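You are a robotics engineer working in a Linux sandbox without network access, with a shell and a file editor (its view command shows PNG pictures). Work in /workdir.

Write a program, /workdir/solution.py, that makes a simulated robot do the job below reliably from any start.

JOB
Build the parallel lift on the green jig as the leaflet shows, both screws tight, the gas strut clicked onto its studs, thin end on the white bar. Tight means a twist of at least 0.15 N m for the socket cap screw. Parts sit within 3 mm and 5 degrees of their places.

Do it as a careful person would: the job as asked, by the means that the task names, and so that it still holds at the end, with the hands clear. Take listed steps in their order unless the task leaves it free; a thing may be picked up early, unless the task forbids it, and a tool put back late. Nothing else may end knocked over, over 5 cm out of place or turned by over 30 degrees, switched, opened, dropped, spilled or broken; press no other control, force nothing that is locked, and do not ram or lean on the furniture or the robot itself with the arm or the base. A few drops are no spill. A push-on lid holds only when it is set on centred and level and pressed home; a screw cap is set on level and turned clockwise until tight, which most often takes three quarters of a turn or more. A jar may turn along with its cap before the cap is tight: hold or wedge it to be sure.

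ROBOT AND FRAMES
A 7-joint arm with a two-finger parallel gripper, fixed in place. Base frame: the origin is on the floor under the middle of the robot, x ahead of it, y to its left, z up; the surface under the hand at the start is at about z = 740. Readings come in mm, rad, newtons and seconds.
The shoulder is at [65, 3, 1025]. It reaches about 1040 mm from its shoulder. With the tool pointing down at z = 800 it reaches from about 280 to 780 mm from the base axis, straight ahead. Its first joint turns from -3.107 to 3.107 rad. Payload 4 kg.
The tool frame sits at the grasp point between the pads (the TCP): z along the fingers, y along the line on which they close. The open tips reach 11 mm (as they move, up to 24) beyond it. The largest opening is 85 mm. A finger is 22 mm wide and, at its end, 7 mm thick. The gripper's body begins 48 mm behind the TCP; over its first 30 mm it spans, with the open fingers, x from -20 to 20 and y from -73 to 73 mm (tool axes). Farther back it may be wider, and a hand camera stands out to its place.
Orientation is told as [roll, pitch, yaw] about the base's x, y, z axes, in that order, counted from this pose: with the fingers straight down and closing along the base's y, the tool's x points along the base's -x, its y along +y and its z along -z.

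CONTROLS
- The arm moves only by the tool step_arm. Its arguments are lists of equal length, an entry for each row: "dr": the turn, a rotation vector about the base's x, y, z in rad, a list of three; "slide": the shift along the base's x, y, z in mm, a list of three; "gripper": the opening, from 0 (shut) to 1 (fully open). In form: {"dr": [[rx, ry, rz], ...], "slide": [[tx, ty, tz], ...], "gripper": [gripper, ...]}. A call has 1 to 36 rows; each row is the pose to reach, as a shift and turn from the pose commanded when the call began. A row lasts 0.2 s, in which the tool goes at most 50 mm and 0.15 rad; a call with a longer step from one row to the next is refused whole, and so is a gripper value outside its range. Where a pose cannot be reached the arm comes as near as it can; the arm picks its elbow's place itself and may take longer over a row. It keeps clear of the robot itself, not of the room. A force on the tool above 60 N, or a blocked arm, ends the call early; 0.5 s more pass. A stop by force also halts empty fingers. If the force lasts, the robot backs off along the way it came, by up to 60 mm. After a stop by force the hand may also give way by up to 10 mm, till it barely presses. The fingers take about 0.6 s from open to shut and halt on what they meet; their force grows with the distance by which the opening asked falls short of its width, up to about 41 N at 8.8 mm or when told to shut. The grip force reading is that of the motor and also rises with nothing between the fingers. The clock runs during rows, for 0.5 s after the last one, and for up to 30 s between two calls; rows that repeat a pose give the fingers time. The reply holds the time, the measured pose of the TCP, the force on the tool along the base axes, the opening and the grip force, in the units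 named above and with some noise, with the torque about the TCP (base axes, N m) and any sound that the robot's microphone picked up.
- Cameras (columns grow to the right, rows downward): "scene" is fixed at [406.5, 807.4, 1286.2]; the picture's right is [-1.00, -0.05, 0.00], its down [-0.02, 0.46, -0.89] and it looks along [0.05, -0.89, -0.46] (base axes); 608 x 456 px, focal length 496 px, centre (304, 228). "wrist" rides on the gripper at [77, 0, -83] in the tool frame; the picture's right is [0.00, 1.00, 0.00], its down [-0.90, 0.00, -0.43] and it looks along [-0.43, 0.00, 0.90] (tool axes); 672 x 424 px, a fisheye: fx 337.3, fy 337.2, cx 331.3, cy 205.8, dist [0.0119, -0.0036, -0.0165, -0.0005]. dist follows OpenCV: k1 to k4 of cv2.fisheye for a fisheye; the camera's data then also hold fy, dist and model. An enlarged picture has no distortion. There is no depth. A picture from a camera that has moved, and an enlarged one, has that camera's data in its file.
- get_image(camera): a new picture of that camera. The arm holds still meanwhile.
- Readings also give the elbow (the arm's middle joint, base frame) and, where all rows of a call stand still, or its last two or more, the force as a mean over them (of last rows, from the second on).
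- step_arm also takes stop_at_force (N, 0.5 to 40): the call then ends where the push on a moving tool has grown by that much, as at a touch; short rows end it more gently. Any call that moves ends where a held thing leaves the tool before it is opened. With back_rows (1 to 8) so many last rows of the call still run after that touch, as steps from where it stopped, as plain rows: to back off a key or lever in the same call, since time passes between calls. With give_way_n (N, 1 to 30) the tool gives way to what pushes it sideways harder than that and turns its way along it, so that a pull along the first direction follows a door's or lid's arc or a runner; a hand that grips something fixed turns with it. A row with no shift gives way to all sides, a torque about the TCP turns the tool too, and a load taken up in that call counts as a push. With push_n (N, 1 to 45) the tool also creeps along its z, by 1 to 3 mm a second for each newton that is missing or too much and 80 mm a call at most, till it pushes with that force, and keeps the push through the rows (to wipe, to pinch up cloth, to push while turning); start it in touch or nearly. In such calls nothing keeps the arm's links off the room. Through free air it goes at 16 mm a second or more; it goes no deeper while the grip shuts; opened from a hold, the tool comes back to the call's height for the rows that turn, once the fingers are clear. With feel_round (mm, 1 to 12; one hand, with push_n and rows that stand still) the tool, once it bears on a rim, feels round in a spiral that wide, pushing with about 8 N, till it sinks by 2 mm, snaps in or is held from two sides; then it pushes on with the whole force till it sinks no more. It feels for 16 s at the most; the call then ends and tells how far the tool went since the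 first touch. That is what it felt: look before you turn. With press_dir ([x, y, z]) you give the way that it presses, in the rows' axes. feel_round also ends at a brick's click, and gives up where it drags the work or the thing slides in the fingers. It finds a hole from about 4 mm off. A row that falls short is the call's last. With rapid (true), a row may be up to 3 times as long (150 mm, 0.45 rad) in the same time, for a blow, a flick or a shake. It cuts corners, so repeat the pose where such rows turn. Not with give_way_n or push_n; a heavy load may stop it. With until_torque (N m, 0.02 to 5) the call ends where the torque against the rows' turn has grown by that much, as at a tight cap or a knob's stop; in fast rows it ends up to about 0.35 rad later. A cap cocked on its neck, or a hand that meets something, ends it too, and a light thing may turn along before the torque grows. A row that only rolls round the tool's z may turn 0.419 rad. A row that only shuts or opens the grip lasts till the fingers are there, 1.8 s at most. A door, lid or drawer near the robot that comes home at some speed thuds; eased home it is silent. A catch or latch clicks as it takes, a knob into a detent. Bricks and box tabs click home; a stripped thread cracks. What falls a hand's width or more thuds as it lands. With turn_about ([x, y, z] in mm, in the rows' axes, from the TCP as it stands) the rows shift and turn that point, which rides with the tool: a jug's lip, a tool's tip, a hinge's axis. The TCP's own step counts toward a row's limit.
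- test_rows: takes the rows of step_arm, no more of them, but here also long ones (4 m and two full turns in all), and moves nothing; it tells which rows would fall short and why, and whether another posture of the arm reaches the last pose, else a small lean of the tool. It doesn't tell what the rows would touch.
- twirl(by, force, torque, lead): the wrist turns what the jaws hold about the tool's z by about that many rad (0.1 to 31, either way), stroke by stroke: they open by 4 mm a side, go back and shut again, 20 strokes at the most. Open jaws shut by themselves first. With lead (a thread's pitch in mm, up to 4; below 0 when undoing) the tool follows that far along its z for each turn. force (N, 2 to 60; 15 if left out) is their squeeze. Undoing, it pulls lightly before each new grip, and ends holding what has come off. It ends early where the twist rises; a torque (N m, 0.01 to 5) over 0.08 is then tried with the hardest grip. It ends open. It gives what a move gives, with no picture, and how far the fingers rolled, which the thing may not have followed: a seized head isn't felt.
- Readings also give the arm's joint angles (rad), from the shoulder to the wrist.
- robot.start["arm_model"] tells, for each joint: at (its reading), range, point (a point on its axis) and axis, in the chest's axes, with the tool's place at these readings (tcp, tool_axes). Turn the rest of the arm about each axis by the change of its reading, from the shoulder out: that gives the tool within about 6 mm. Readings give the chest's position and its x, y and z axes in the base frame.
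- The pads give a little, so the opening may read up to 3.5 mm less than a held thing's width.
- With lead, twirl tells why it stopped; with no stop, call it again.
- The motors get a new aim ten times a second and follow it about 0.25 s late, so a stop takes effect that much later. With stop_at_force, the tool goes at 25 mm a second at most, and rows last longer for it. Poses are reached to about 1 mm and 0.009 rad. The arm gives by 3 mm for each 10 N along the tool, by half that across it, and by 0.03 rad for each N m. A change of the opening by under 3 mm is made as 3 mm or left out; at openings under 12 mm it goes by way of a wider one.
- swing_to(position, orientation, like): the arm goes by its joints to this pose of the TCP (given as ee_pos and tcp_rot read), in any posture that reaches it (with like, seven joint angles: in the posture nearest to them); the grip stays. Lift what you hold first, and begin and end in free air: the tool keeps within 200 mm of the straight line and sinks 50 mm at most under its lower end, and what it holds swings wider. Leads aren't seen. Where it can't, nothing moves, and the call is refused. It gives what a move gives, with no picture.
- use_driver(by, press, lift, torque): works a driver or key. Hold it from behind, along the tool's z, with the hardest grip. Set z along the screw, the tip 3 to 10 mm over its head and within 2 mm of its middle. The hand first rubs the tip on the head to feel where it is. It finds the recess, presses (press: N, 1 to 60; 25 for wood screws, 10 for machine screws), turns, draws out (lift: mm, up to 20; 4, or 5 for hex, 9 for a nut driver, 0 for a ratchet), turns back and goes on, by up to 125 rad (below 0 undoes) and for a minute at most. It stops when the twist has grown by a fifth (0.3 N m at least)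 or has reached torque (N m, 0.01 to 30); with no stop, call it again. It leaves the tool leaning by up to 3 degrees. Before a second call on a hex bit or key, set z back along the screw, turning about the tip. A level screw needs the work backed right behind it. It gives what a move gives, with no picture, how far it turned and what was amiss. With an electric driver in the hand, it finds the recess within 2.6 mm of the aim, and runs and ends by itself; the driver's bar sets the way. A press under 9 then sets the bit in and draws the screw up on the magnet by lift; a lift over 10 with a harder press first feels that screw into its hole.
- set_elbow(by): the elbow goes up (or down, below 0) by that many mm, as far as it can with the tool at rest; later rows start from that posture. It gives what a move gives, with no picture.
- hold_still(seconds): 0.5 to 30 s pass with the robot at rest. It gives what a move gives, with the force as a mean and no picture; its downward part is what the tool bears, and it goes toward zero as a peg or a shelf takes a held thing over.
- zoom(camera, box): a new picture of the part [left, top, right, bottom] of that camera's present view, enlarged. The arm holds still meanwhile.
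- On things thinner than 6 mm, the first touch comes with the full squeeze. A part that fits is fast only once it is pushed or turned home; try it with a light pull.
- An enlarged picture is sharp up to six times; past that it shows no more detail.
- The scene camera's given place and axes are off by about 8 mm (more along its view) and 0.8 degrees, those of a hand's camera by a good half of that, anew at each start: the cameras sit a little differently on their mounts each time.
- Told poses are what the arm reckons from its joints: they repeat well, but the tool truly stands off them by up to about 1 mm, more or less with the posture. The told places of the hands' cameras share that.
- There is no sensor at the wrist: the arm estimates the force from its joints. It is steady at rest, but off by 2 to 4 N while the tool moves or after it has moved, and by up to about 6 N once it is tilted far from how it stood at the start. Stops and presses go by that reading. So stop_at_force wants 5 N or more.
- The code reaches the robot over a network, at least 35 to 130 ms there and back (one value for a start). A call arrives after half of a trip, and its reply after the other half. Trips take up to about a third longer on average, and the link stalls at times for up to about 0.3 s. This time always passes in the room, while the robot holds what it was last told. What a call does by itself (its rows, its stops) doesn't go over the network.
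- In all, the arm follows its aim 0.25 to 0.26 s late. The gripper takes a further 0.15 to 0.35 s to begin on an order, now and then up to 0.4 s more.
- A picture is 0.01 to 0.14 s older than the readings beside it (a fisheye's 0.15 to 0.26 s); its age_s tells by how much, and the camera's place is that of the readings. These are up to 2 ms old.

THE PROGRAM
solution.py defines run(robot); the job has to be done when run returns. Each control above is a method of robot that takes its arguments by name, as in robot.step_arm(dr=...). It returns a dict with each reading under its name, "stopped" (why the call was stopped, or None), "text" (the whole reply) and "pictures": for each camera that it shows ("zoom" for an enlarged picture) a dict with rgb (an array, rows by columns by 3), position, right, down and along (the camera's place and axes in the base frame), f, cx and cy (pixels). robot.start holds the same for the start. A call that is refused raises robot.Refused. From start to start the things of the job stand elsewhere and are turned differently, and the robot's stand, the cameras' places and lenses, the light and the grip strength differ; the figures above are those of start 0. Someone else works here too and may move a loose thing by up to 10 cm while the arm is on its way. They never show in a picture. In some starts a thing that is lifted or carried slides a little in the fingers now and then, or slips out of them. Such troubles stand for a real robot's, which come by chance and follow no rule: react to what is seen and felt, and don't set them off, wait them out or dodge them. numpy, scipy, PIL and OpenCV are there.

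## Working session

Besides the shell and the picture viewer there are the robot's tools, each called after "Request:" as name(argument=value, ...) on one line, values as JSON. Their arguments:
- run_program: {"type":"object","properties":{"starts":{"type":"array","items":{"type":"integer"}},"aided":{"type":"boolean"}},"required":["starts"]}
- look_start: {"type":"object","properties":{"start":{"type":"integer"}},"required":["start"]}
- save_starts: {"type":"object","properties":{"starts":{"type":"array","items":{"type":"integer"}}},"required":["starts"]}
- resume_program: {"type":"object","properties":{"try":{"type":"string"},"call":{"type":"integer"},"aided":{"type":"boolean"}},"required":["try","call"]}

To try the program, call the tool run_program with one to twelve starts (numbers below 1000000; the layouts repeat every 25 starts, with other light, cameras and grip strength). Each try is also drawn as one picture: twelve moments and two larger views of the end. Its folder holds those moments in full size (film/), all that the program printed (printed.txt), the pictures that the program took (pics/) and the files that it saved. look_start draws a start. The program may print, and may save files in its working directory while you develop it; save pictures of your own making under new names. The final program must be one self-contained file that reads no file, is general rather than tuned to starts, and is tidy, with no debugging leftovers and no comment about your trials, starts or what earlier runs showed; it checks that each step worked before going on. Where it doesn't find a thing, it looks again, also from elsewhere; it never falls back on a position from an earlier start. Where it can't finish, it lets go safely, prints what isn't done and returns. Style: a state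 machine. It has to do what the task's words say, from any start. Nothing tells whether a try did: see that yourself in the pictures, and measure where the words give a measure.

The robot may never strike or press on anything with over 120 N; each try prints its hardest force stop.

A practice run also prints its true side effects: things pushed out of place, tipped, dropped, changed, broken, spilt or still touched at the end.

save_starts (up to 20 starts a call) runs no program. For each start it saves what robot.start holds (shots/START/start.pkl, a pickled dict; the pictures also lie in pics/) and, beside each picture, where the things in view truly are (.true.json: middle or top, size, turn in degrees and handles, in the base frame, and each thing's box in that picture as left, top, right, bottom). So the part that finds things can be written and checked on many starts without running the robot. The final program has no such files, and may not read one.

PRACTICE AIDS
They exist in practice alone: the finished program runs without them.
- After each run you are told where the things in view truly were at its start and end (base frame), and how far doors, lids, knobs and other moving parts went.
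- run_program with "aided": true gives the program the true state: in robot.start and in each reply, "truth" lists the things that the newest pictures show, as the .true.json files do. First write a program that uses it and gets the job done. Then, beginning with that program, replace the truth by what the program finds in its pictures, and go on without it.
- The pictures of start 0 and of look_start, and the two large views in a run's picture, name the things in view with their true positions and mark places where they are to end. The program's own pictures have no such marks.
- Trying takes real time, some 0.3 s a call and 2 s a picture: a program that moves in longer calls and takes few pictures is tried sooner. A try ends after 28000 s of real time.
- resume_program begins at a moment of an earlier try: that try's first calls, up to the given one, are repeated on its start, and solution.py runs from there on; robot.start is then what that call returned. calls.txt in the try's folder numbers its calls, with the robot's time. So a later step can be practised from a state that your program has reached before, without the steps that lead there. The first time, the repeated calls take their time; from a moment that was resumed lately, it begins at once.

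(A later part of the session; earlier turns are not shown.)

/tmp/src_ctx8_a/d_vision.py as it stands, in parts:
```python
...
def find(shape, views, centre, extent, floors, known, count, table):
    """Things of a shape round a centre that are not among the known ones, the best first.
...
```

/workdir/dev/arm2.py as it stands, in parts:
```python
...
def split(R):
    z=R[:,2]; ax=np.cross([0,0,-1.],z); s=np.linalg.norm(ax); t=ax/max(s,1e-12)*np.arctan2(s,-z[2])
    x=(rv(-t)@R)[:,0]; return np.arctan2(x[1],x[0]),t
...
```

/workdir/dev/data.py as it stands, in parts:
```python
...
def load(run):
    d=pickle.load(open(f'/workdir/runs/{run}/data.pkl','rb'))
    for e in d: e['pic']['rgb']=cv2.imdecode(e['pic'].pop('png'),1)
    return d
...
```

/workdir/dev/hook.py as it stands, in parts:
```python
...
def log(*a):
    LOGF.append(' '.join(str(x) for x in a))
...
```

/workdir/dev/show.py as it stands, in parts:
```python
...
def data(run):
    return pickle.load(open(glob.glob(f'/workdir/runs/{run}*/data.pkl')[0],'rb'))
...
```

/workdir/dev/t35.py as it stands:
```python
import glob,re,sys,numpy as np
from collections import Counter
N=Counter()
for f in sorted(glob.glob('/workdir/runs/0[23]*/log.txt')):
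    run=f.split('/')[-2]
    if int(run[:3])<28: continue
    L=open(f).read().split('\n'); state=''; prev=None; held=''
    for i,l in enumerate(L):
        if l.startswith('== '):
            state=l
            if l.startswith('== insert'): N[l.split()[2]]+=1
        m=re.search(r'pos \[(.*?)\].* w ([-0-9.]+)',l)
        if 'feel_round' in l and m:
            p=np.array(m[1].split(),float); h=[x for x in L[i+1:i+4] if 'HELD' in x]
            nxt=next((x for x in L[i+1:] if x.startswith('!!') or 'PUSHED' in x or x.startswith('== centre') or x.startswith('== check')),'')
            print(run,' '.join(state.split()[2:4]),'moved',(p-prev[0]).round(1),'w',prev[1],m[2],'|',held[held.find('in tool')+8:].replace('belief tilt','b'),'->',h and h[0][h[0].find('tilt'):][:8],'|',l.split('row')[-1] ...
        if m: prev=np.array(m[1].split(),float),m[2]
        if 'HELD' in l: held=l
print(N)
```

Request:
run_program(starts=[54,56,58,60], aided=true)

```text
start 54: the program ran to its end; ended at 1676 s after 1023 calls; force stops 0; side effects: none; picture: runs/042_start54/film.png
truly, at the start (base frame, mm): ground pivot dowel middle [477.0, 361.0, 769.0], turned -91.0 degrees; flanged bush middle [425.0, 341.0, 750.0], turned 45.0 degrees; ground pivot dowel middle [476.0, 311.0, 769.0], turned -91.0 degrees; flanged bush middle [690.0, 486.0, 753.0], turned -127.0 degrees; ground pivot dowel middle [476.0, 261.0, 769.0], turned -91.0 degrees; flanged bush middle [420.0, 19.0, 753.0], turned 131.0 degrees; ground pivot dowel middle [475.0, 211.0, 769.0], turned -91.0 degrees; flanged bush middle [498.0, 450.0, 753.0], turned 135.0 degrees; plain lift bar middle [497.0, -127.0, 750.0], turned -85.0 degrees; studded lift bar middle [714.0, 288.0, 760.0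], turned -140.0 degrees; lift side plate middle [567.0, -366.0, 760.0], turned -4.0 degrees; lift side plate middle [639.0, -370.0, 760.0], turned -4.0 degrees; socket cap screw middle [567.0, -229.0, 745.0], turned 52.0 degrees; socket cap screw middle [440.0, -223.0, 745.0], turned 154.0 degrees; short gas strut middle [836.0, -377.0, 749.0], turned 13.0 degrees; pin and bush board middle [504.0, 285.0, 747.0], turned -91.0 degrees
truly, at the end (base frame, mm): ground pivot dowel middle [728.0, 74.0, 773.0], turned -137.0 degrees; ground pivot dowel middle [652.0, -174.0, 773.0], turned -159.0 degrees; ground pivot dowel middle [562.0, -174.0, 773.0], turned -135.0 degrees; ground pivot dowel middle [638.0, 74.0, 773.0], turned -113.0 degrees; plain lift bar middle [599.0, -50.0, 770.0], turned 73.0 degrees; studded lift bar middle [689.0, -50.0, 780.0], turned -107.0 degrees; lift side plate middle [682.0, 74.0, 790.0], turned 90.0 degrees; lift side plate middle [606.0, -175.0, 790.0], turned 90.0 degrees; socket cap screw middle [607.0, -174.0, 788.0], turned -147.0 degrees; socket cap screw middle [683.0, 74.0, 788.0], turned -81.0 degrees; short gas strut middle [668.0, -45.0, 800.0], turned -90.0 degrees; pin and bush board middle [504.0, 285.0, 747.0], turned -91.0 degrees
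The lift is built.
VERDICT all in place

start 56: the program ran to its end; ended at 2728 s after 1621 calls; force stops 0; side effects: none; picture: runs/042_start56/film.png
truly, at the start (base frame, mm): ground pivot dowel middle [498.0, 285.0, 769.0], turned -83.0 degrees; flanged bush middle [585.0, 61.0, 753.0], turned -63.0 degrees; ground pivot dowel middle [504.0, 236.0, 769.0], turned -83.0 degrees; flanged bush middle [629.0, 57.0, 753.0], turned -2.0 degrees; ground pivot dowel middle [510.0, 186.0, 769.0], turned -83.0 degrees; flanged bush middle [504.0, 24.0, 753.0], turned -114.0 degrees; ground pivot dowel middle [515.0, 136.0, 769.0], turned -83.0 degrees; flanged bush middle [449.0, 21.0, 753.0], turned -99.0 degrees; plain lift bar middle [442.0, -184.0, 750.0], turned -86.0 degrees; studded lift bar middle [744.0, 242.0, 760.0], turned 49.0 degrees; lift side plate middle [597.0, -490.0, 760.0], turned 3.0 degrees; lift side plate middle [669.0, -487.0, 760.0], turned 3.0 degrees; socket cap screw middle [546.0, -420.0, 745.0], turned 124.0 degrees; socket cap screw middle [491.0, -311.0, 745.0], turned 150.0 degrees; short gas strut middle [775.0, -420.0, 749.0], turned 94.0 degrees; pin and bush board middle [535.0, 214.0, 747.0], turned -83.0 degrees
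truly, at the end (base frame, mm): ground pivot dowel middle [562.0, -274.0, 773.0], turned -15.0 degrees; ground pivot dowel middle [652.0, -274.0, 773.0], turned 55.0 degrees; ground pivot dowel middle [728.0, -25.0, 773.0], turned -105.0 degrees; ground pivot dowel middle [638.0, -25.0, 773.0], turned -106.0 degrees; plain lift bar middle [599.0, -150.0, 770.0], turned 73.0 degrees; studded lift bar middle [689.0, -150.0, 780.0], turned -107.0 degrees; lift side plate middle [682.0, -25.0, 790.0], turned 91.0 degrees; lift side plate middle [607.0, -273.0, 790.0], turned 90.0 degrees; socket cap screw middle [607.0, -274.0, 788.0], turned 59.0 degrees; socket cap screw middle [683.0, -26.0, 788.0], turned 100.0 degrees; short gas strut middle [668.0, -145.0, 800.0], turned -90.0 degrees; pin and bush board middle [534.0, 215.0, 747.0], turned -83.0 degrees
press_home: the dowel 2 is not home (-5.8 mm off its height)
press_home: the dowel 3 is not home (-5.9 mm off its height)
inspect: the dowel is not where it was seen
lay_down: the arm did not get where it was sent (stopped in row 14: the held thing left the tool; the commanded pose is now the measured one)
aim: the arm did not get where it was sent (stopped in row 7: the held thing left the tool; the commanded pose is now the measured one)
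press_home: the dowel 4 is not home (-5.3 mm off its height)
aim: the arm did not get where it was sent (stopped in row 34: the held thing left the tool; the commanded pose is now the measured one)
aim: the arm did not get where it was sent (stopped in row 6: the held thing left the tool; the commanded pose is now the measured one)
The lift is built.
VERDICT all in place

start 58: the program ran to its end; ended at 2487 s after 1585 calls; force stops 0; side effects: none; picture: runs/042_start58/film.png
truly, at the start (base frame, mm): ground pivot dowel middle [524.0, 343.0, 769.0], turned -81.0 degrees; flanged bush middle [765.0, 125.0, 753.0], turned 12.0 degrees; ground pivot dowel middle [531.0, 294.0, 769.0], turned -81.0 degrees; flanged bush middle [477.0, 74.0, 753.0], turned 118.0 degrees; ground pivot dowel middle [539.0, 244.0, 769.0], turned -81.0 degrees; flanged bush middle [588.0, 111.0, 753.0], turned 3.0 degrees; ground pivot dowel middle [546.0, 195.0, 769.0], turned -81.0 degrees; flanged bush middle [525.0, 54.0, 753.0], turned 90.0 degrees; plain lift bar middle [523.0, -127.0, 750.0], turned -83.0 degrees; studded lift bar middle [702.0, 275.0, 760.0], turned -84.0 degrees; lift side plate middle [646.0, -380.0, 760.0], turned 0.0 degrees; lift side plate middle [718.0, -381.0, 760.0], turned 0.0 degrees; socket cap screw middle [597.0, -467.0, 745.0], turned 127.0 degrees; socket cap screw middle [470.0, -298.0, 745.0], turned -54.0 degrees; short gas strut middle [969.0, -412.0, 749.0], turned -12.0 degrees; pin and bush board middle [563.0, 273.0, 747.0], turned -81.0 degrees
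truly, at the end (base frame, mm): ground pivot dowel middle [612.0, -224.0, 773.0], turned 171.0 degrees; ground pivot dowel middle [702.0, -224.0, 773.0], turned -126.0 degrees; ground pivot dowel middle [688.0, 25.0, 773.0], turned -103.0 degrees; ground pivot dowel middle [778.0, 23.0, 774.0], turned -102.0 degrees; plain lift bar middle [650.0, -99.0, 770.0], turned 73.0 degrees; studded lift bar middle [740.0, -101.0, 780.0], turned -107.0 degrees; lift side plate middle [734.0, 23.0, 790.0], turned 88.0 degrees; lift side plate middle [657.0, -224.0, 790.0], turned 89.0 degrees; socket cap screw middle [733.0, 24.0, 788.0], turned 131.0 degrees; short gas strut middle [969.0, -412.0, 749.0], turned -12.0 degrees; pin and bush board middle [562.0, 273.0, 747.0], turned -81.0 degrees
insert: the dowel 3 does not go in
insert: the dowel 3 does not go in
lay_down: the arm did not get where it was sent (stopped in row 29: the held thing left the tool; the commanded pose is now the measured one)
inspect: the dowel is not where it was seen
aim: the arm did not get where it was sent (stopped in row 8: the held thing left the tool; the commanded pose is now the measured one)
inspect: the screw cannot be reached
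inspect: the screw is not where it was seen
inspect: the screw cannot be reached
inspect: the screw cannot be reached
inspect: the screw is not where it was seen
inspect: the screw cannot be reached
inspect: the screw is not where it was seen
inspect: the screw is not where it was seen
inspect: the screw is not where it was seen
Not done: screw 2, strut
VERDICT ['dowel 4 off [ 0. -0. -0.] yaw 0 tilt 179', 'screw 2 off [ 76. 248.   1.] yaw 0 tilt 0', 'strut off [ 251. -317.  -50.] yaw 78 tilt 0']

start 60: the program ran to its end; ended at 1152 s after 772 calls; force stops 0; side effects: none; picture: runs/042_start60/film.png
truly, at the start (base frame, mm): ground pivot dowel middle [456.0, 417.0, 769.0], turned -94.0 degrees; flanged bush middle [497.0, 187.0, 753.0], turned 135.0 degrees; ground pivot dowel middle [452.0, 367.0, 769.0], turned -94.0 degrees; flanged bush middle [695.0, 133.0, 753.0], turned 17.0 degrees; ground pivot dowel middle [449.0, 317.0, 769.0], turned -94.0 degrees; flanged bush middle [406.0, 187.0, 753.0], turned -24.0 degrees; ground pivot dowel middle [445.0, 267.0, 769.0], turned -94.0 degrees; flanged bush middle [449.0, -1.0, 753.0], turned -10.0 degrees; plain lift bar middle [380.0, -15.0, 750.0], turned 97.0 degrees; studded lift bar middle [637.0, 312.0, 760.0], turned -111.0 degrees; lift side plate middle [539.0, -350.0, 760.0], turned 0.0 degrees; lift side plate middle [611.0, -350.0, 760.0], turned 0.0 degrees; socket cap screw middle [665.0, -285.0, 745.0], turned 151.0 degrees; socket cap screw middle [418.0, -239.0, 745.0], turned 151.0 degrees; short gas strut middle [731.0, -290.0, 749.0], turned -102.0 degrees
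truly, at the end (base frame, mm): ground pivot dowel middle [679.0, 75.0, 773.0], turned -143.0 degrees; flanged bush middle [587.0, 74.0, 773.0], turned 112.0 degrees; ground pivot dowel middle [587.0, 74.0, 773.0], turned -140.0 degrees; flanged bush middle [695.0, 133.0, 753.0], turned 17.0 degrees; ground pivot dowel middle [603.0, -173.0, 773.0], turned -166.0 degrees; flanged bush middle [623.0, -221.0, 750.0], turned -102.0 degrees; ground pivot dowel middle [512.0, -174.0, 773.0], turned -162.0 degrees; flanged bush middle [679.0, 75.0, 773.0], turned -11.0 degrees; plain lift bar middle [550.0, -50.0, 770.0], turned -106.0 degrees; studded lift bar middle [640.0, -50.0, 780.0], turned -107.0 degrees; lift side plate middle [539.0, -350.0, 760.0], turned 0.0 degrees; lift side plate middle [611.0, -350.0, 760.0], turned 0.0 degrees; socket cap screw middle [665.0, -285.0, 745.0], turned 151.0 degrees; socket cap screw middle [418.0, -239.0, 745.0], turned 151.0 degrees; short gas strut middle [731.0, -290.0, 749.0], turned -102.0 degrees; side plate rest middle [575.0, -350.0, 748.0], turned -90.0 degrees
press_home: the bush 3 is not home (20.9 mm off its height)
centre_bar: the white bar is not seen on its dowels
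centre_bar: the white bar is not seen on its dowels
centre_bar: the white bar is not seen on its dowels
centre_bar: the white bar is not seen on its dowels
centre_bar: the white bar is not seen on its dowels
centre_bar: the white bar is not seen on its dowels
centre_bar: the white bar is not seen on its dowels
centre_bar: the white bar is not seen on its dowels
Not done: white bar, bush 3, bush 4, plate 1, plate 2, screw 1, screw 2, strut
VERDICT ['dowel 3 off [ 2.  2. -0.] yaw 0 tilt 5', 'bush 3 off [ 22. -47. -23.] yaw 0 tilt 79', 'bush 4 off [112. -46. -23.] yaw 0 tilt 79', 'plate 1 off [ -21. -423.  -29.] yaw 90 tilt 0', 'plate 2 off [ -17. -175.  -29.] yaw 90 tilt 0', 'screw 1 off [  33. -358.  -42.] yaw 0 tilt 81', 'screw 2 off [-138.  -64.  -42.] yaw 0 tilt 81', 'strut off [ 114. -244.  -51.] yaw -12 tilt 0']
```

```bash
cd /workdir && cat > dev/t39.py <<'E'
"""insert states: spoil, number of presses/spots, forces, outcome"""
import glob,re,sys,numpy as np
for run in sys.argv[1:]:
    L=open(glob.glob(f'/workdir/runs/{run}*/log.txt')[0]).read().split('\n')
    sp=''
    for i,l in enumerate(L):
        if 'SPOILT' in l: sp=l[l.find('['):]
        if l.startswith('== insert'):
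            blk=list(__import__('itertools').takewhile(lambda x: not x.startswith('=='),L[i+1:]))
            P=[np.array(re.search(r'pos \[(.*?)\]',x)[1].split(),float) for x in blk if ' pos [' in x]
            F=[np.array(re.search(r' F \[(.*?)\]',x)[1].split(),float) for x in blk if ' pos [' in x]
            H=[x for x in blk if 'HELD' in x]
            ups=sum(b[2]-a[2]>2.5 for a,b in zip(P,P[1:]))
            nxt=next((x for x in L[i+1:] if x.startswith('!!') or 'PUSHED' in x or x.startswith('== centre') or x.startswith('== check')),'')
            t=lambda h: h[h.find('in tool')+8:h.find('yaw')]+re.search(r'tilt \d+',h)[0]
            if sp or ups: print(run[-2:],' '.join(l.split()[2:4]),l.split()[-1],sp,'lifts',ups,'Fz %.0f'%max(f[2] for f in F),H and t(H[0]),'->',H and t(H[-1]),'|',nxt.strip()[:45])
            sp=''
E
python dev/t39.py 042_start54 042_start56 042_start58 042_start60
```

```text
54 dowel 1 55 [0.91 2.8  0.  ] lifts 4 Fz 23 [ 0.06 -0.1   1.  ] tilt 0 -> [-1.12 -0.45 -1.4 ] tilt 1 | PUSHED proud -0.02
54 dowel 2 203 [-0.41 -2.01  0.  ] lifts 0 Fz 20 [-0.38  0.35  0.18] tilt 0 -> [-0.43  0.2   0.47] tilt 0 | PUSHED proud -0.02
54 dowel 3 250 [-0.85  2.05  0.  ] lifts 0 Fz 20 [ 0.27  0.68 -0.02] tilt 0 -> [ 0.12  0.31 -0.01] tilt 1 | PUSHED proud -0.02
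54 dowel 4 303 [-1.58  0.34  0.  ] lifts 0 Fz 14 [-0.07 -0.29  0.04] tilt 0 -> [ 0.15 -0.26  0.04] tilt 1 | PUSHED proud 0.08
54 plain bar 351 [2.33 1.09 0.  ] lifts 0 Fz 6 [-0.78  0.14  0.61] tilt 0 -> [-0.12  0.02  0.31] tilt 0 | == centre_bar plain bar after call 382
54 bush 1 465 [-2.53  0.24  0.  ] lifts 0 Fz 11 [-0.75  0.54 -1.52] tilt 1 -> [ 0.64  0.24 -1.51] tilt 2 | PUSHED proud 0.64
54 bush 2 532 [-1.87  0.66  0.  ] lifts 0 Fz 16 [-0.84 -0.25 -0.08] tilt 1 -> [-0.35  0.38 -0.98] tilt 2 | PUSHED proud 0.44
54 bush 3 598 [-2.52 -1.11  0.  ] lifts 0 Fz 16 [ 0.17 -0.29 -0.07] tilt 0 -> [ 0.32  0.42 -0.11] tilt 1 | PUSHED proud 0.44
54 bush 4 662 [-0.94  1.61  0.  ] lifts 0 Fz 7 [ 0.63 -0.23 -1.09] tilt 1 -> [ 0.2   0.02 -0.39] tilt 3 | PUSHED proud 0.44
54 plate 2 760 [1.78 0.74 0.  ] lifts 1 Fz 14 [-0.69  0.03  0.12] tilt 0 -> [-0.72  0.47 -0.27] tilt 0 | PUSHED proud 0.38
54 screw 2 892 [1.57 0.84 0.  ] lifts 2 Fz 12 [-0.55 -0.61  0.78] tilt 1 -> [0.38 0.1  0.82] tilt 1 | PUSHED proud 0.58
54 strut after 965 [-2.19  1.97  0.  ] lifts 0 Fz 9 [-0.41  0.    0.78] tilt 0 -> [ 0.36 -0.49  0.06] tilt 0 | PUSHED proud 0.18
56 dowel 1 55 [-2.18 -0.57  0.  ] lifts 0 Fz 19 [-0.37 -0.35  0.65] tilt 0 -> [-0.25 -0.15  0.65] tilt 1 | PUSHED proud 0.33
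56 dowel 2 109 [1.84 1.32 0.  ] lifts 1 Fz 23 [-0.43 -0.25  0.55] tilt 0 -> [-0.75 -0.25 -1.85] tilt 2 | PUSHED proud -5.77
56 dowel 3 274 [-0.07  2.04  0.  ] lifts 6 Fz 23 [-0.02 -0.12  3.02] tilt 0 -> [-2.05 -0.01  0.01] tilt 15 | PUSHED proud -5.87
56 dowel 4 655 [0.35 2.13 0.  ] lifts 0 Fz 20 [ 1.03 -0.34 -0.42] tilt 0 -> [-8.03  0.05 -8.77] tilt 3 | PUSHED proud -5.27
56 white bar 840 [-2.41 -1.63  0.  ] lifts 0 Fz 4 [-0.8  -0.12  0.22] tilt 0 -> [-0.59  0.69  0.16] tilt 0 | == check_stud white bar after call 872
56 bush 2 969 [-1.92  0.82  0.  ] lifts 0 Fz 18 [-0.58 -0.6  -0.27] tilt 0 -> [ 0.13  0.05 -3.47] tilt 8 | PUSHED proud 0.09
56 bush 3 1031 [ 1.76 -2.23  0.  ] lifts 0 Fz 16 [-0.98 -0.5  -0.06] tilt 1 -> [-0.71 -0.64 -2.16] tilt 1 | PUSHED proud 0.39
56 plate 1 1161 [-1.42 -0.75  0.  ] lifts 0 Fz 10 [0.09 0.29 1.19] tilt 0 -> [-0.07 -0.27  0.54] tilt 0 | PUSHED proud 0.53
56 plate 2 1205 [1.3  2.26 0.  ] lifts 5 Fz 14 [-0.18 -0.8  -0.44] tilt 1 -> [ 0.1  -0.91 -0.18] tilt 1 | PUSHED proud 0.43
56 screw 1 1302 [-1.53  2.49  0.  ] lifts 6 Fz 11 [ 0.06  0.23 -0.48] tilt 1 -> [ 0.55  0.54 -1.28] tilt 1 | PUSHED proud 0.33
56 screw 2 1455 [-2.01  0.71  0.  ] lifts 1 Fz 12 [ 0.6   1.56 -0.43] tilt 2 -> [ 0.85  1.41 -0.5 ] tilt 2 | PUSHED proud 0.43
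56 strut after 1556 [-2.89  0.36  0.  ] lifts 0 Fz 10 [ 0.  -0.5  2.3] tilt 6 -> [1.1  0.28 1.02] tilt 0 | PUSHED proud -0.27
58 dowel 1 56 [0.91 2.8  0.  ] lifts 4 Fz 23 [-1.08  0.1   0.95] tilt 0 -> [-0.98 -0.29  0.17] tilt 1 | PUSHED proud -0.25
58 dowel 2 200 [-0.41 -2.01  0.  ] lifts 0 Fz 18 [-0.82 -0.02  0.74] tilt 0 -> [-0.25  0.05  0.64] tilt 1 | PUSHED proud -0.08
58 dowel 3 251 [-0.85  2.05  0.  ] lifts 3 Fz 25 [-0.67  0.77  0.19] tilt 0 -> [-3.5  -0.12  2.97] tilt 11 | !! insert Trouble('the dowel 3 does not go in
58 dowel 4 677 [-1.58  0.34  0.  ] lifts 0 Fz 23 [ 0.69  0.26 -0.68] tilt 179 -> [0.07 0.17 0.31] tilt 177 | PUSHED proud -0.28
58 plain bar 734 [2.33 1.09 0.  ] lifts 0 Fz 7 [-0.36 -0.02 -0.02] tilt 0 -> [-0.12  0.03 -0.22] tilt 0 | == centre_bar plain bar after call 767
58 bush 1 863 [-2.53  0.24  0.  ] lifts 0 Fz 16 [ 0.16  0.4  -0.97] tilt 0 -> [ 0.64 -0.   -0.76] tilt 1 | PUSHED proud 0.60
58 bush 2 928 [-1.87  0.66  0.  ] lifts 0 Fz 12 [-0.38  0.67 -1.46] tilt 2 -> [ 0.37  0.65 -1.57] tilt 3 | PUSHED proud 0.38
58 bush 3 994 [-2.52 -1.11  0.  ] lifts 1 Fz 18 [-0.29  0.57 -1.82] tilt 1 -> [-0.44 -0.03 -1.73] tilt 1 | PUSHED proud -0.12
58 bush 4 1084 [-0.94  1.61  0.  ] lifts 0 Fz 9 [-0.35  0.54 -1.86] tilt 2 -> [-0.19  0.2  -1.66] tilt 2 | PUSHED proud 0.48
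58 plate 2 1194 [1.78 0.74 0.  ] lifts 2 Fz 16 [0.41 0.18 0.06] tilt 0 -> [ 0.46  0.23 -0.2 ] tilt 0 | PUSHED proud 0.42
60 dowel 1 55 [0.91 2.8  0.  ] lifts 0 Fz 22 [0.91 0.08 0.97] tilt 0 -> [ 0.05  0.25 -0.42] tilt 5 | PUSHED proud -0.01
60 dowel 2 150 [-0.41 -2.01  0.  ] lifts 0 Fz 22 [ 0.65  0.15 -0.26] tilt 0 -> [ 0.65 -0.38  0.25] tilt 1 | PUSHED proud -0.41
60 dowel 3 202 [-0.85  2.05  0.  ] lifts 0 Fz 23 [ 0.46 -0.72  1.19] tilt 0 -> [ 0.8  -0.43  0.99] tilt 0 | PUSHED proud -0.41
60 dowel 4 255 [-1.58  0.34  0.  ] lifts 0 Fz 22 [ 1.03 -0.13  0.55] tilt 0 -> [ 1.17 -0.76  0.86] tilt 1 | PUSHED proud -0.31
60 plain bar 301 [2.33 1.09 0.  ] lifts 0 Fz 6 [-0.65 -0.11  0.05] tilt 0 -> [-0.25  0.5  -0.05] tilt 0 | == centre_bar plain bar after call 331
60 bush 1 408 [-2.53  0.24  0.  ] lifts 0 Fz 17 [ 0.63 -0.39 -1.33] tilt 0 -> [ 0.78 -0.52 -1.23] tilt 0 | PUSHED proud 0.25
60 bush 2 472 [-1.87  0.66  0.  ] lifts 0 Fz 16 [ 1.75 -0.08 -0.23] tilt 0 -> [ 1.16 -0.16 -0.53] tilt 2 | PUSHED proud 0.35
60 bush 3 532 [-2.52 -1.11  0.  ] lifts 0 Fz 19 [ 1.03 -0.34 -0.11] tilt 0 -> [ 3.29 -2.44 -4.92] tilt 19 | PUSHED proud 20.85
```

```bash
cd /workdir && python dev/t35.py | cut -c1-200
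```

```text
028_start2 screw 1 moved [ -3.5   4.3 -11.4] w 11.7 11.7 | [-0.97  0.45  2.9 ] yaw 110.0 tilt 2 -> [] |  it sank and bears  | PUSHED proud 0.50
030_start7 dowel 2 moved [-1.6 -1.1 -3.5] w 9.5 9.5 | [-0.18 -0.21  6.07] yaw -123.0 tilt 5 b 1 -> tilt 5 b | #126 step_arm n2 {' | PUSHED proud -0.31
037_start39 strut after moved [-0.5  1.4 -4.6] w 17.5 17.5 | [-1.67 -0.03  3.16] yaw -90.0 tilt 2 b 0 -> tilt 0 b |  it sank and bears  | PUSHED proud -0.19
038_start53 screw 2 moved [-5.9  1.  -9.2] w 12.8 12.8 | [-1.19  0.06  1.09] yaw -173.0 tilt 1 b 0 -> tilt 14  | #1029 step_arm n2 { | PUSHED proud 0.62
038_start63 plate 2 moved [  1.    1.1 -11.4] w 42.2 42.2 | [-0.8  -0.45 -1.1 ] yaw 90.0 tilt 1 b 0 -> tilt 0 b |  it sank and bears  | PUSHED proud 0.64
038_start65 screw 2 moved [ -4.9   2.  -10. ] w 12.8 11.2 | [-1.45 -0.24  2.75] yaw 126.0 tilt 9 b 0 -> tilt 52  |  it sank and bears  | PUSHED proud 3.94
Counter({'dowel': 193, 'bush': 171, 'plate': 73, 'screw': 69, 'plain': 46, 'white': 45, 'strut': 30})
```

```bash
cd /workdir && cat lg.sh; ./lg.sh 042_start56 109 135 | cut -c1-170 | grep -v TEXT | head -70
```

```text
#!/bin/bash
# lg.sh RUN [from-regex] [to-regex] : log without plain moves ; ALL=1 keeps them
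f=$(ls -d /workdir/runs/$1*/log.txt | head -1)
awk -v a="${2:-.}" -v b="${3:-NEVERMATCH}" '!on && $0~a {on=1} on && $0~b {exit} on' $f | if [ -n "$ALL" ]; then grep -v " zoom "; else grep -v " zoom \| step_arm n[0-9]* .* j2 [-0-9.]* *$"; fi | cut -c1-${W:-170}
      SLIDE 0.0
   SPOILT dowel 2 [1.84 1.32 0.  ]
== insert dowel 2 after call 109
      HELD ground pivot dowel at [640.0, -24.0, 789.0] in tool [-0.43 -0.25  0.55] yaw -106.0 tilt 0 belief tilt 0
      HELD ground pivot dowel at [640.0, -23.0, 789.0] in tool [-1.07 -0.42  0.55] yaw -106.0 tilt 0 belief tilt 0
      HELD ground pivot dowel at [640.0, -24.0, 790.0] in tool [-0.7  -0.15  0.75] yaw -106.0 tilt 0 belief tilt 0
      HELD ground pivot dowel at [640.0, -24.0, 789.0] in tool [-0.7  -0.25  0.45] yaw -106.0 tilt 0 belief tilt 0
      HELD ground pivot dowel at [640.0, -23.0, 787.0] in tool [-1.3  -0.35  0.15] yaw -106.0 tilt 0 belief tilt 0
      HELD ground pivot dowel at [640.0, -23.0, 785.0] in tool [-1.3  -0.05  0.45] yaw -106.0 tilt 0 belief tilt 0
      HELD ground pivot dowel at [641.0, -23.0, 785.0] in tool [-0.4  -0.05  0.45] yaw -106.0 tilt 0 belief tilt 0
      HELD ground pivot dowel at [640.0, -23.0, 785.0] in tool [-1.31  0.    0.44] yaw -106.0 tilt 0 belief tilt 0
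      HELD ground pivot dowel at [640.0, -23.0, 785.0] in tool [-1.28 -0.05  0.44] yaw -106.0 tilt 0 belief tilt 0
      HELD ground pivot dowel at [640.0, -23.0, 785.0] in tool [-1.33 -0.22  0.44] yaw -106.0 tilt 1 belief tilt 0
      HELD ground pivot dowel at [641.0, -23.0, 785.0] in tool [-0.44 -0.2   0.44] yaw -106.0 tilt 1 belief tilt 1
      HELD ground pivot dowel at [641.0, -23.0, 785.0] in tool [-0.58 -0.3  -0.36] yaw -105.0 tilt 0 belief tilt 1
      HELD ground pivot dowel at [639.0, -23.0, 785.0] in tool [-1.13 -0.6  -0.35] yaw -105.0 tilt 1 belief tilt 0
      HELD ground pivot dowel at [640.0, -23.0, 785.0] in tool [-1.18 -0.3  -0.45] yaw -105.0 tilt 1 belief tilt 0
      HELD ground pivot dowel at [640.0, -23.0, 785.0] in tool [-1.2  -0.35 -0.46] yaw -105.0 tilt 1 belief tilt 0
      HELD ground pivot dowel at [640.0, -23.0, 785.0] in tool [-1.2  -0.4  -0.46] yaw -105.0 tilt 0 belief tilt 0
      HELD ground pivot dowel at [640.0, -23.0, 785.0] in tool [-1.2  -0.3  -0.46] yaw -105.0 tilt 0 belief tilt 0
      HELD ground pivot dowel at [640.0, -23.0, 785.0] in tool [-1.23 -0.4  -0.47] yaw -105.0 tilt 0 belief tilt 1
      HELD ground pivot dowel at [640.0, -23.0, 785.0] in tool [-1.42 -0.4  -0.67] yaw -105.0 tilt 0 belief tilt 1
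      HELD ground pivot dowel at [640.0, -23.0, 785.0] in tool [-1.3  -0.4  -0.75] yaw -105.0 tilt 1 belief tilt 0
      HELD ground pivot dowel at [641.0, -24.0, 790.0] in tool [-0.95 -0.   -0.25] yaw -105.0 tilt 1 belief tilt 0
      HELD ground pivot dowel at [641.0, -24.0, 790.0] in tool [-0.95 -0.   -0.35] yaw -105.0 tilt 1 belief tilt 0
      HELD ground pivot dowel at [642.0, -23.0, 791.0] in tool [-1.25 -0.3  -0.75] yaw -105.0 tilt 1 belief tilt 0
      HELD ground pivot dowel at [641.0, -24.0, 791.0] in tool [-1.65 -0.1  -1.36] yaw -105.0 tilt 1 belief tilt 0
      HELD ground pivot dowel at [642.0, -24.0, 788.0] in tool [-0.85 -0.3  -0.75] yaw -105.0 tilt 1 belief tilt 0
```

```bash
cd /workdir && cat > dev/t40.py <<'E'
"""force against true depth while inserting"""
import glob,re,sys,numpy as np
from collections import defaultdict
RIM={'dowel':785,'bush':773+37.6,'plate':789.5+12.6,'screw':787.5+20,'strut':799.6+8,'plain':770+38,'white':779.6+38}
R=defaultdict(list)
for f in sorted(glob.glob('/workdir/runs/03[0-8]*/log.txt')):
    L=open(f).read().split('\n')
    for i,l in enumerate(L):
        if l.startswith('== insert'):
            k=l.split()[2]
            blk=list(__import__('itertools').takewhile(lambda x: not x.startswith('=='),L[i+1:]))
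            rows=[]
            for a,b in zip(blk,blk[1:]):
                if ' pos [' in a and 'HELD' in b and 'feel_round' not in a:
                    p=np.array(re.search(r'pos \[(.*?)\]',a)[1].split(),float); F=np.array(re.search(r' F \[(.*?)\]',a)[1].split(),float)
                    z=float(re.search(r'at \[(.*?)\]',b)[1].split(',')[2]); rows.append((p[2],F[2],z,int(re.search(r' n(\d+)',a)[1]),float(re.search(r' w ([-0-9.]+)',a)[1])))
            if len(rows)<3: continue
            r=np.array(rows); s=np.flatnonzero(r[:,3]==1)
            if not len(s) or s[0]==0: continue
            r=r[s[0]-1:]; r=r[np.abs(r[:,4]-r[0,4])<2]
            F=r[:,1]-r[0,1]; tcp=r[0,0]-4-r[:,0]; true=RIM[k]-r[:,2]
            def at(lim):
                j=np.flatnonzero(F>lim); j=j[0] if len(j) else tcp.argmax(); return tcp[j],true[j]
            R[k].append((*at(7),*at(10),*at(14),tcp.max(),true.max(),F.max()))
np.set_printoptions(precision=1,suppress=True,linewidth=200)
for k,v in R.items():
    v=np.array(v); print(k,len(v),'cols: tcp/true depth at 7N, 10N, 14N, end; Fmax'); print(np.percentile(v,[0,2,5,10,50,90,100],axis=0))
E
python dev/t40.py
```

```text
dowel 167 cols: tcp/true depth at 7N, 10N, 14N, end; Fmax
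[[-4.2  2.  -4.2  2.  -3.6  2.   3.3  6.   9.2]
 [ 0.8  2.   1.   2.   3.4  3.   4.8  6.  11.9]
 [ 1.   2.   1.5  2.   4.1  6.   5.1  6.  13.6]
 [ 1.4  2.   1.9  2.   4.7  6.   5.7  6.  15.1]
 [ 2.7  3.   4.8  6.   6.   6.  10.6 11.  20.6]
 [ 5.8  6.   7.   7.  11.8 12.  12.3 12.  21.8]
 [ 7.6  6.  12.3 12.  13.  12.  13.  12.  23.7]]
plain 40 cols: tcp/true depth at 7N, 10N, 14N, end; Fmax
[[34.2 37.  34.2 37.  34.2 37.  34.2 37.   0.2]
 [35.  37.  34.9 37.  35.  37.  35.  37.   0.2]
 [36.9 38.  36.9 38.  36.9 38.  36.9 38.   0.6]
 [37.2 38.  37.3 38.  37.3 38.  37.3 38.   1.3]
 [37.9 38.  37.9 38.  37.9 38.  37.9 38.   9.4]
 [38.6 38.  38.6 38.  38.6 38.  38.6 38.  10.6]
 [39.1 38.  39.1 38.  39.1 38.  39.1 38.  12.2]]
white 39 cols: tcp/true depth at 7N, 10N, 14N, end; Fmax
[[33.2 36.6 33.2 36.6 33.2 36.6 33.2 36.6  0. ]
 [33.7 37.4 33.7 37.4 33.7 37.4 33.7 37.4  0.8]
 [34.6 37.6 34.6 37.6 34.6 37.6 34.6 37.6  1.2]
 [36.4 37.6 36.4 37.6 36.4 37.6 36.4 37.6  1.3]
 [37.8 37.6 37.8 37.6 37.8 37.6 37.8 37.6  9.4]
 [38.7 37.6 38.7 37.6 38.7 37.6 38.7 37.6 10.9]
 [39.4 37.6 39.4 37.6 39.4 37.6 39.4 37.6 12.5]]
bush 143 cols: tcp/true depth at 7N, 10N, 14N, end; Fmax
[[ 9.9  9.6 11.  11.6 20.  16.6 20.  16.6  1.1]
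 [18.4 16.1 19.8 18.6 20.2 18.6 20.3 18.6  1.9]
 [19.9 18.6 20.2 18.8 20.6 20.6 20.6 20.6  7.8]
 [20.2 20.6 20.7 20.6 21.9 21.6 22.3 22.6 10.5]
 [22.5 22.6 23.9 23.6 25.4 24.6 26.5 26.6 16.4]
 [25.3 24.6 27.1 26.6 27.9 26.6 28.5 27.6 17.8]
 [27.  26.6 28.8 27.6 29.2 28.6 29.2 28.6 19.8]]
plate 61 cols: tcp/true depth at 7N, 10N, 14N, end; Fmax
[[-1.2  0.1 -0.7  1.1  7.2 12.1  7.2 12.1  0.8]
 [ 0.4  0.5  1.8  3.3  9.8 12.1  9.8 12.1  1.1]
 [ 7.2 12.1  9.5 12.1 11.1 12.1 11.1 12.1  2.2]
 [11.1 12.1 11.1 12.1 11.3 12.1 11.3 12.1  5. ]
 [12.  12.1 12.1 12.1 12.1 12.1 12.1 12.1 12.8]
 [12.6 12.1 12.6 12.1 12.6 12.1 12.6 12.1 13.6]
 [13.  12.1 13.1 12.1 13.1 12.1 13.1 12.1 16.7]]
screw 55 cols: tcp/true depth at 7N, 10N, 14N, end; Fmax
[[-0.8 -0.5  5.4 -0.5  5.4 -0.5  5.4 -0.5  0. ]
 [ 1.9  0.7  5.5  3.7  5.5  3.7  5.5  3.7  0. ]
 [ 5.5  4.9  5.6  5.5  5.6  5.5  5.6  5.5  0. ]
 [ 5.7  5.5  5.8  5.5  5.8  5.5  5.8  5.5  0. ]
 [ 6.8  7.5  6.8  7.5  6.8  7.5  6.8  7.5  0.9]
 [ 7.4  8.5  7.5  8.5  7.5  8.5  7.5  8.5  3.3]
 [ 8.4  9.5 11.5  9.5 11.5  9.5 11.5  9.5  9.2]]
strut 25 cols: tcp/true depth at 7N, 10N, 14N, end; Fmax
[[ 2.4  2.6  2.5  4.6  2.5  4.6  6.   4.6  0.8]
 [ 3.1  3.6  4.2  5.1  4.2  5.1  6.2  5.1  0.9]
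 [ 4.1  4.8  6.   5.6  6.1  5.6  6.4  5.8  1.2]
 [ 5.4  5.6  6.1  6.   6.5  6.   6.8  6.6  2.1]
 [ 7.3  6.6  7.5  6.6  8.   7.6  8.   7.6 13.9]
 [ 8.6  7.6  8.8  8.2  8.8  8.6  8.8  8.6 15.6]
 [ 9.2  9.6  9.2  9.6  9.2  9.6  9.2  9.6 18.5]]
```

```bash
cd /workdir && grep -n "!!\|^== insert\|^== aim screw\|move screw\|move dowel" runs/042_start58/log.txt | cut -c1-200 | sed -n '1,200p' | grep -n "!!\|screw" | cut -c1-230 | head -50
```

```text
12:770:!! insert Trouble('the dowel 3 does not go in')
14:1077:!! insert Trouble('the dowel 3 does not go in')
15:1086:!! lay_down Trouble('the arm did not get where it was sent (stopped in row 29: the held thing left the tool; the commanded pose is now the measured one)')
21:1251:!! inspect Trouble('the dowel is not where it was seen')
35:2387:   move screw [ 470.33 -297.59  745.13] final cost 0.3+0.4+2.5 open 27 27 from [496.25  -0.65 767.06   0.71   0.16  -0.19] to [660.07   0.06 818.03   2.3   -0.88  -0.78]
36:2392:   move screw [ 470.15 -297.32  745.13] final cost 0.3+0.4+2.5 open 27 27 from [496.02  -0.65 767.06   0.72   0.16  -0.19] to [660.07   0.06 818.03   2.3   -0.88  -0.78]
37:2403:== aim screw 1 after call 1268
38:2407:!! aim Trouble('the arm did not get where it was sent (stopped in row 8: the held thing left the tool; the commanded pose is now the measured one)')
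39:2454:   move screw [ 597.21 -466.28  745.13] stage cost 0.3+0.7+3.8 open 22.0 27 from [713.65  -0.73 767.06  -1.25  -0.24  -0.08] to [626.73  -0.53 767.06   0.53   0.13  -0.22]
40:2473:   move screw [ 597.54 -466.08  745.13] stage cost 0.3+0.6+3.8 open 27 27 from [713.93  -0.72 767.06  -1.23  -0.24  -0.08] to [626.73  -0.53 767.06   0.53   0.13  -0.22]
41:2509:   move screw [ 591.88 -318.86  745.13] final cost 0.6+0.5+2.2 open 27 27 from [631.81  -0.53 767.06   0.53  -0.13   0.22] to [666.69   0.06 818.03  -1.24  -1.11  -0.38]
42:2526:   move screw [ 592.64 -317.17  745.13] final cost 0.6+0.5+2.2 open 27 27 from [631.7   -0.53 767.06   0.51  -0.12   0.22] to [666.69   0.06 818.03  -1.24  -1.11  -0.38]
43:2537:== aim screw 1 after call 1324
44:2545:== insert screw 1 after call 1327
45:2568:   move screw [ 592.15 -317.75  744.12] final cost 0.6+0.5+2.2 open 27 27 from [631.7   -0.53 767.06   0.51  -0.12   0.22] to [666.43   0.07 818.03  -1.24  -1.11  -0.38]
46:2609:!! inspect Trouble('the screw cannot be reached')
47:2657:   move screw [445.27   6.39 745.13] final cost 0.6+0.6+2.0 open 27 27 from [383.93   0.05 767.06   1.65  -0.25  -0.02] to [636.85  -0.39 818.03   1.57   1.17  -0.  ]
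48:2673:!! inspect Trouble('the screw is not where it was seen')
49:2674:   move screw [445.27   6.39 745.13] final cost 0.6+0.6+2.0 open 27 27 from [383.93   0.05 767.06   1.65  -0.25  -0.02] to [636.85  -0.39 818.03   1.57   1.17  -0.  ]
50:2738:!! inspect Trouble('the screw cannot be reached')
51:2803:!! inspect Trouble('the screw cannot be reached')
52:2851:   move screw [445.28 -59.33 745.13] final cost 0.6+0.6+2.0 open 27 27 from [390.28  -0.19 767.06  -1.51   0.25   0.01] to [636.85  -0.39 818.03   1.57   1.17  -0.  ]
53:2867:!! inspect Trouble('the screw is not where it was seen')
54:2868:   move screw [445.28 -59.33 745.13] final cost 0.6+0.6+2.0 open 27 27 from [390.28  -0.19 767.06  -1.51   0.25   0.01] to [636.85  -0.39 818.03   1.57   1.17  -0.  ]
55:2931:!! inspect Trouble('the screw cannot be reached')
56:2996:!! inspect Trouble('the screw is not where it was seen')
57:3044:   move screw [445.17 -19.45 745.13] final cost 0.6+0.6+2.0 open 27 27 from [383.37  -0.01 767.06   1.71  -0.25  -0.04] to [636.85  -0.39 818.03   1.57   1.17  -0.  ]
58:3060:!! inspect Trouble('the screw is not where it was seen')
59:3061:   move screw [445.17 -19.45 745.13] final cost 0.6+0.6+2.0 open 27 27 from [383.37  -0.01 767.06   1.71  -0.25  -0.04] to [636.85  -0.39 818.03   1.57   1.17  -0.  ]
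60:3111:   move screw [445.28  75.93 745.13] final cost 0.6+0.6+2.0 open 27 27 from [393.89   0.23 767.06   1.46  -0.25   0.03] to [636.85  -0.39 818.03   1.57   1.17  -0.  ]
61:3127:!! inspect Trouble('the screw is not where it was seen')
62:3128:   move screw [445.28  75.93 745.13] final cost 0.6+0.6+2.0 open 27 27 from [393.89   0.23 767.06   1.46  -0.25   0.03] to [636.85  -0.39 818.03   1.57   1.17  -0.  ]
```

```bash
cd /workdir && sed -n 2393,2412p runs/042_start58/log.txt | cut -c1-220; cd dev; python - <<'E'
import pickle
D=pickle.load(open('/workdir/runs/042_start58/data.pkl','rb')); last={}
for k,e in enumerate(D['pics']):
    if e['call']>1255:
        s=sorted((tuple(t['centre']),t['tilt']) for t in e['truth'] if 'screw' in t['name'])
        for x in s:
            if x not in last: print(k,e['call'],x)
            last[x]=k
print(last)
s=D['snaps'][max(D['snaps'])]; print(s['table'].round()); print([(n,p[:3,3].round()) for n,p in s['loose']])
E
```

```text
== take screw 1 after call 1262
   #1263 step_arm n8  pos [ 456.5 -298.6  798.4] F [-1.7  0.2 -0.5] w 26.9 j2 -0.22  
   #1264 zoom pic108
      fit r3.0 f4 screw [ 470.13 -297.41  745.68] yaw -175.7 sc 0.76 sh 0.24 wk 0.00 share 1.00 moved [-0.01 -0.09  0.55] turn 0.1 pics [107, 108]
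      fit r0.5 f- screw [ 470.14 -297.5   745.68] yaw -175.9 sc 0.68 sh 0.21 wk 0.00 share 1.00 moved [ 0.01 -0.09  0.  ] turn 0.2 pics [108]
   #1265 step_arm n5  pos [ 456.4 -298.5  785.4] F [-3.4  0.2 -0.6] w 26.9 j2 -0.22  
   #1266 step_arm n9 {'stop_at_force': 8.0} pos [ 456.5 -298.6  767.2] F [-3.2  1.4 -0.3] w 26.9 j2 -0.22  
   #1267 step_arm n2  pos [ 456.5 -298.5  767.3] F [-3.2  1.6 -0.2] w 12.8 j2 -0.22  
   #1268 step_arm n1  pos [ 456.3 -298.2  783. ] F [-1.9 -0.9  0.8] w 12.8 j2 -0.22  
      HELD socket cap screw at [470.0, -298.0, 761.0] in tool [-0.13  0.73  0.47] yaw -54.0 tilt 80 belief tilt 81
== aim screw 1 after call 1268
   #1269 step_arm n35  pos [ 514.  -251.1  852.1] F [-2.2  1.6  1.8] w 0.0 j2 -0.07 stopped in row 8: the held thing left the tool; the commanded pose is now the measured one thud
      TEXT 0.0, 1.0]] | heard: thud | stops so far: 3 | stopped in row 8: the held thing left the tool; the commanded pose is now the measured one
      HELD socket cap screw at [597.0, -467.0, 745.0] in tool [-52.19 194.78 134.08] yaw 127.0 tilt 81 belief tilt 75
!! aim Trouble('the arm did not get where it was sent (stopped in row 8: the held thing left the tool; the commanded pose is now the measured one)')
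== recover screw 1 after call 1269
== survey screw 1 after call 1269
   #1270 step_arm n17  pos [ 270.8 -294.9  995.1] F [-2.7  0.5 -1.9] w 85.1 j2 0.25  thud
   #1271 zoom pic109
   #1272 step_arm n10  pos [ 381.9 -165.7  994.7] F [-2.7 -1.4  1.9] w 85.1 j2 0.02  
107 1262 ((470.0, -298.0, 745.0), 81)
107 1262 ((527.0, -459.0, 751.0), 0)
107 1262 ((597.0, -467.0, 745.0), 81)
109 1271 ((-48.0, -155.0, 51.0), 81)
111 1275 ((-47.0, -155.0, 51.0), 81)
123 1314 ((592.0, -318.0, 745.0), 81)
127 1326 ((746.0, 79.0, 824.0), 1)
129 1359 ((733.0, 24.0, 788.0), 0)
{((470.0, -298.0, 745.0), 81): 108, ((527.0, -459.0, 751.0), 0): 209, ((597.0, -467.0, 745.0), 81): 122, ((-48.0, -155.0, 51.0), 81): 233, ((-47.0, -155.0, 51.0), 81): 111, ((592.0, -318.0, 745.0), 81): 126, ((746.0, 79.0, 824.0), 1): 128, ((733.0, 24.0, 788.0), 0): 233}
[[1196.  208.]
 [1088.  592.]
 [1084.  596.]
 [ 972.  600.]
 [ 960.  600.]
 [ 456.  596.]
 [ 452.  592.]
 [ 444.  372.]
 [ 444. -628.]
 [ 448. -788.]
 [ 456. -796.]
 [ 892. -796.]
 [ 896. -792.]
 [1136. -488.]
 [1176. -420.]]
[('leaflet', array([872., -93., 740.])), ('key', array([ 531., -508.,  740.])), ('dowel board', array([562., 274., 740.])), ('plate rest', array([ 682., -380.,  740.])), ('key board', array([ 527., -458.,  740.])), ('strut', array([ 969., -411.,  740.])), ('screw', array([447.,  62., 743.]))]
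```

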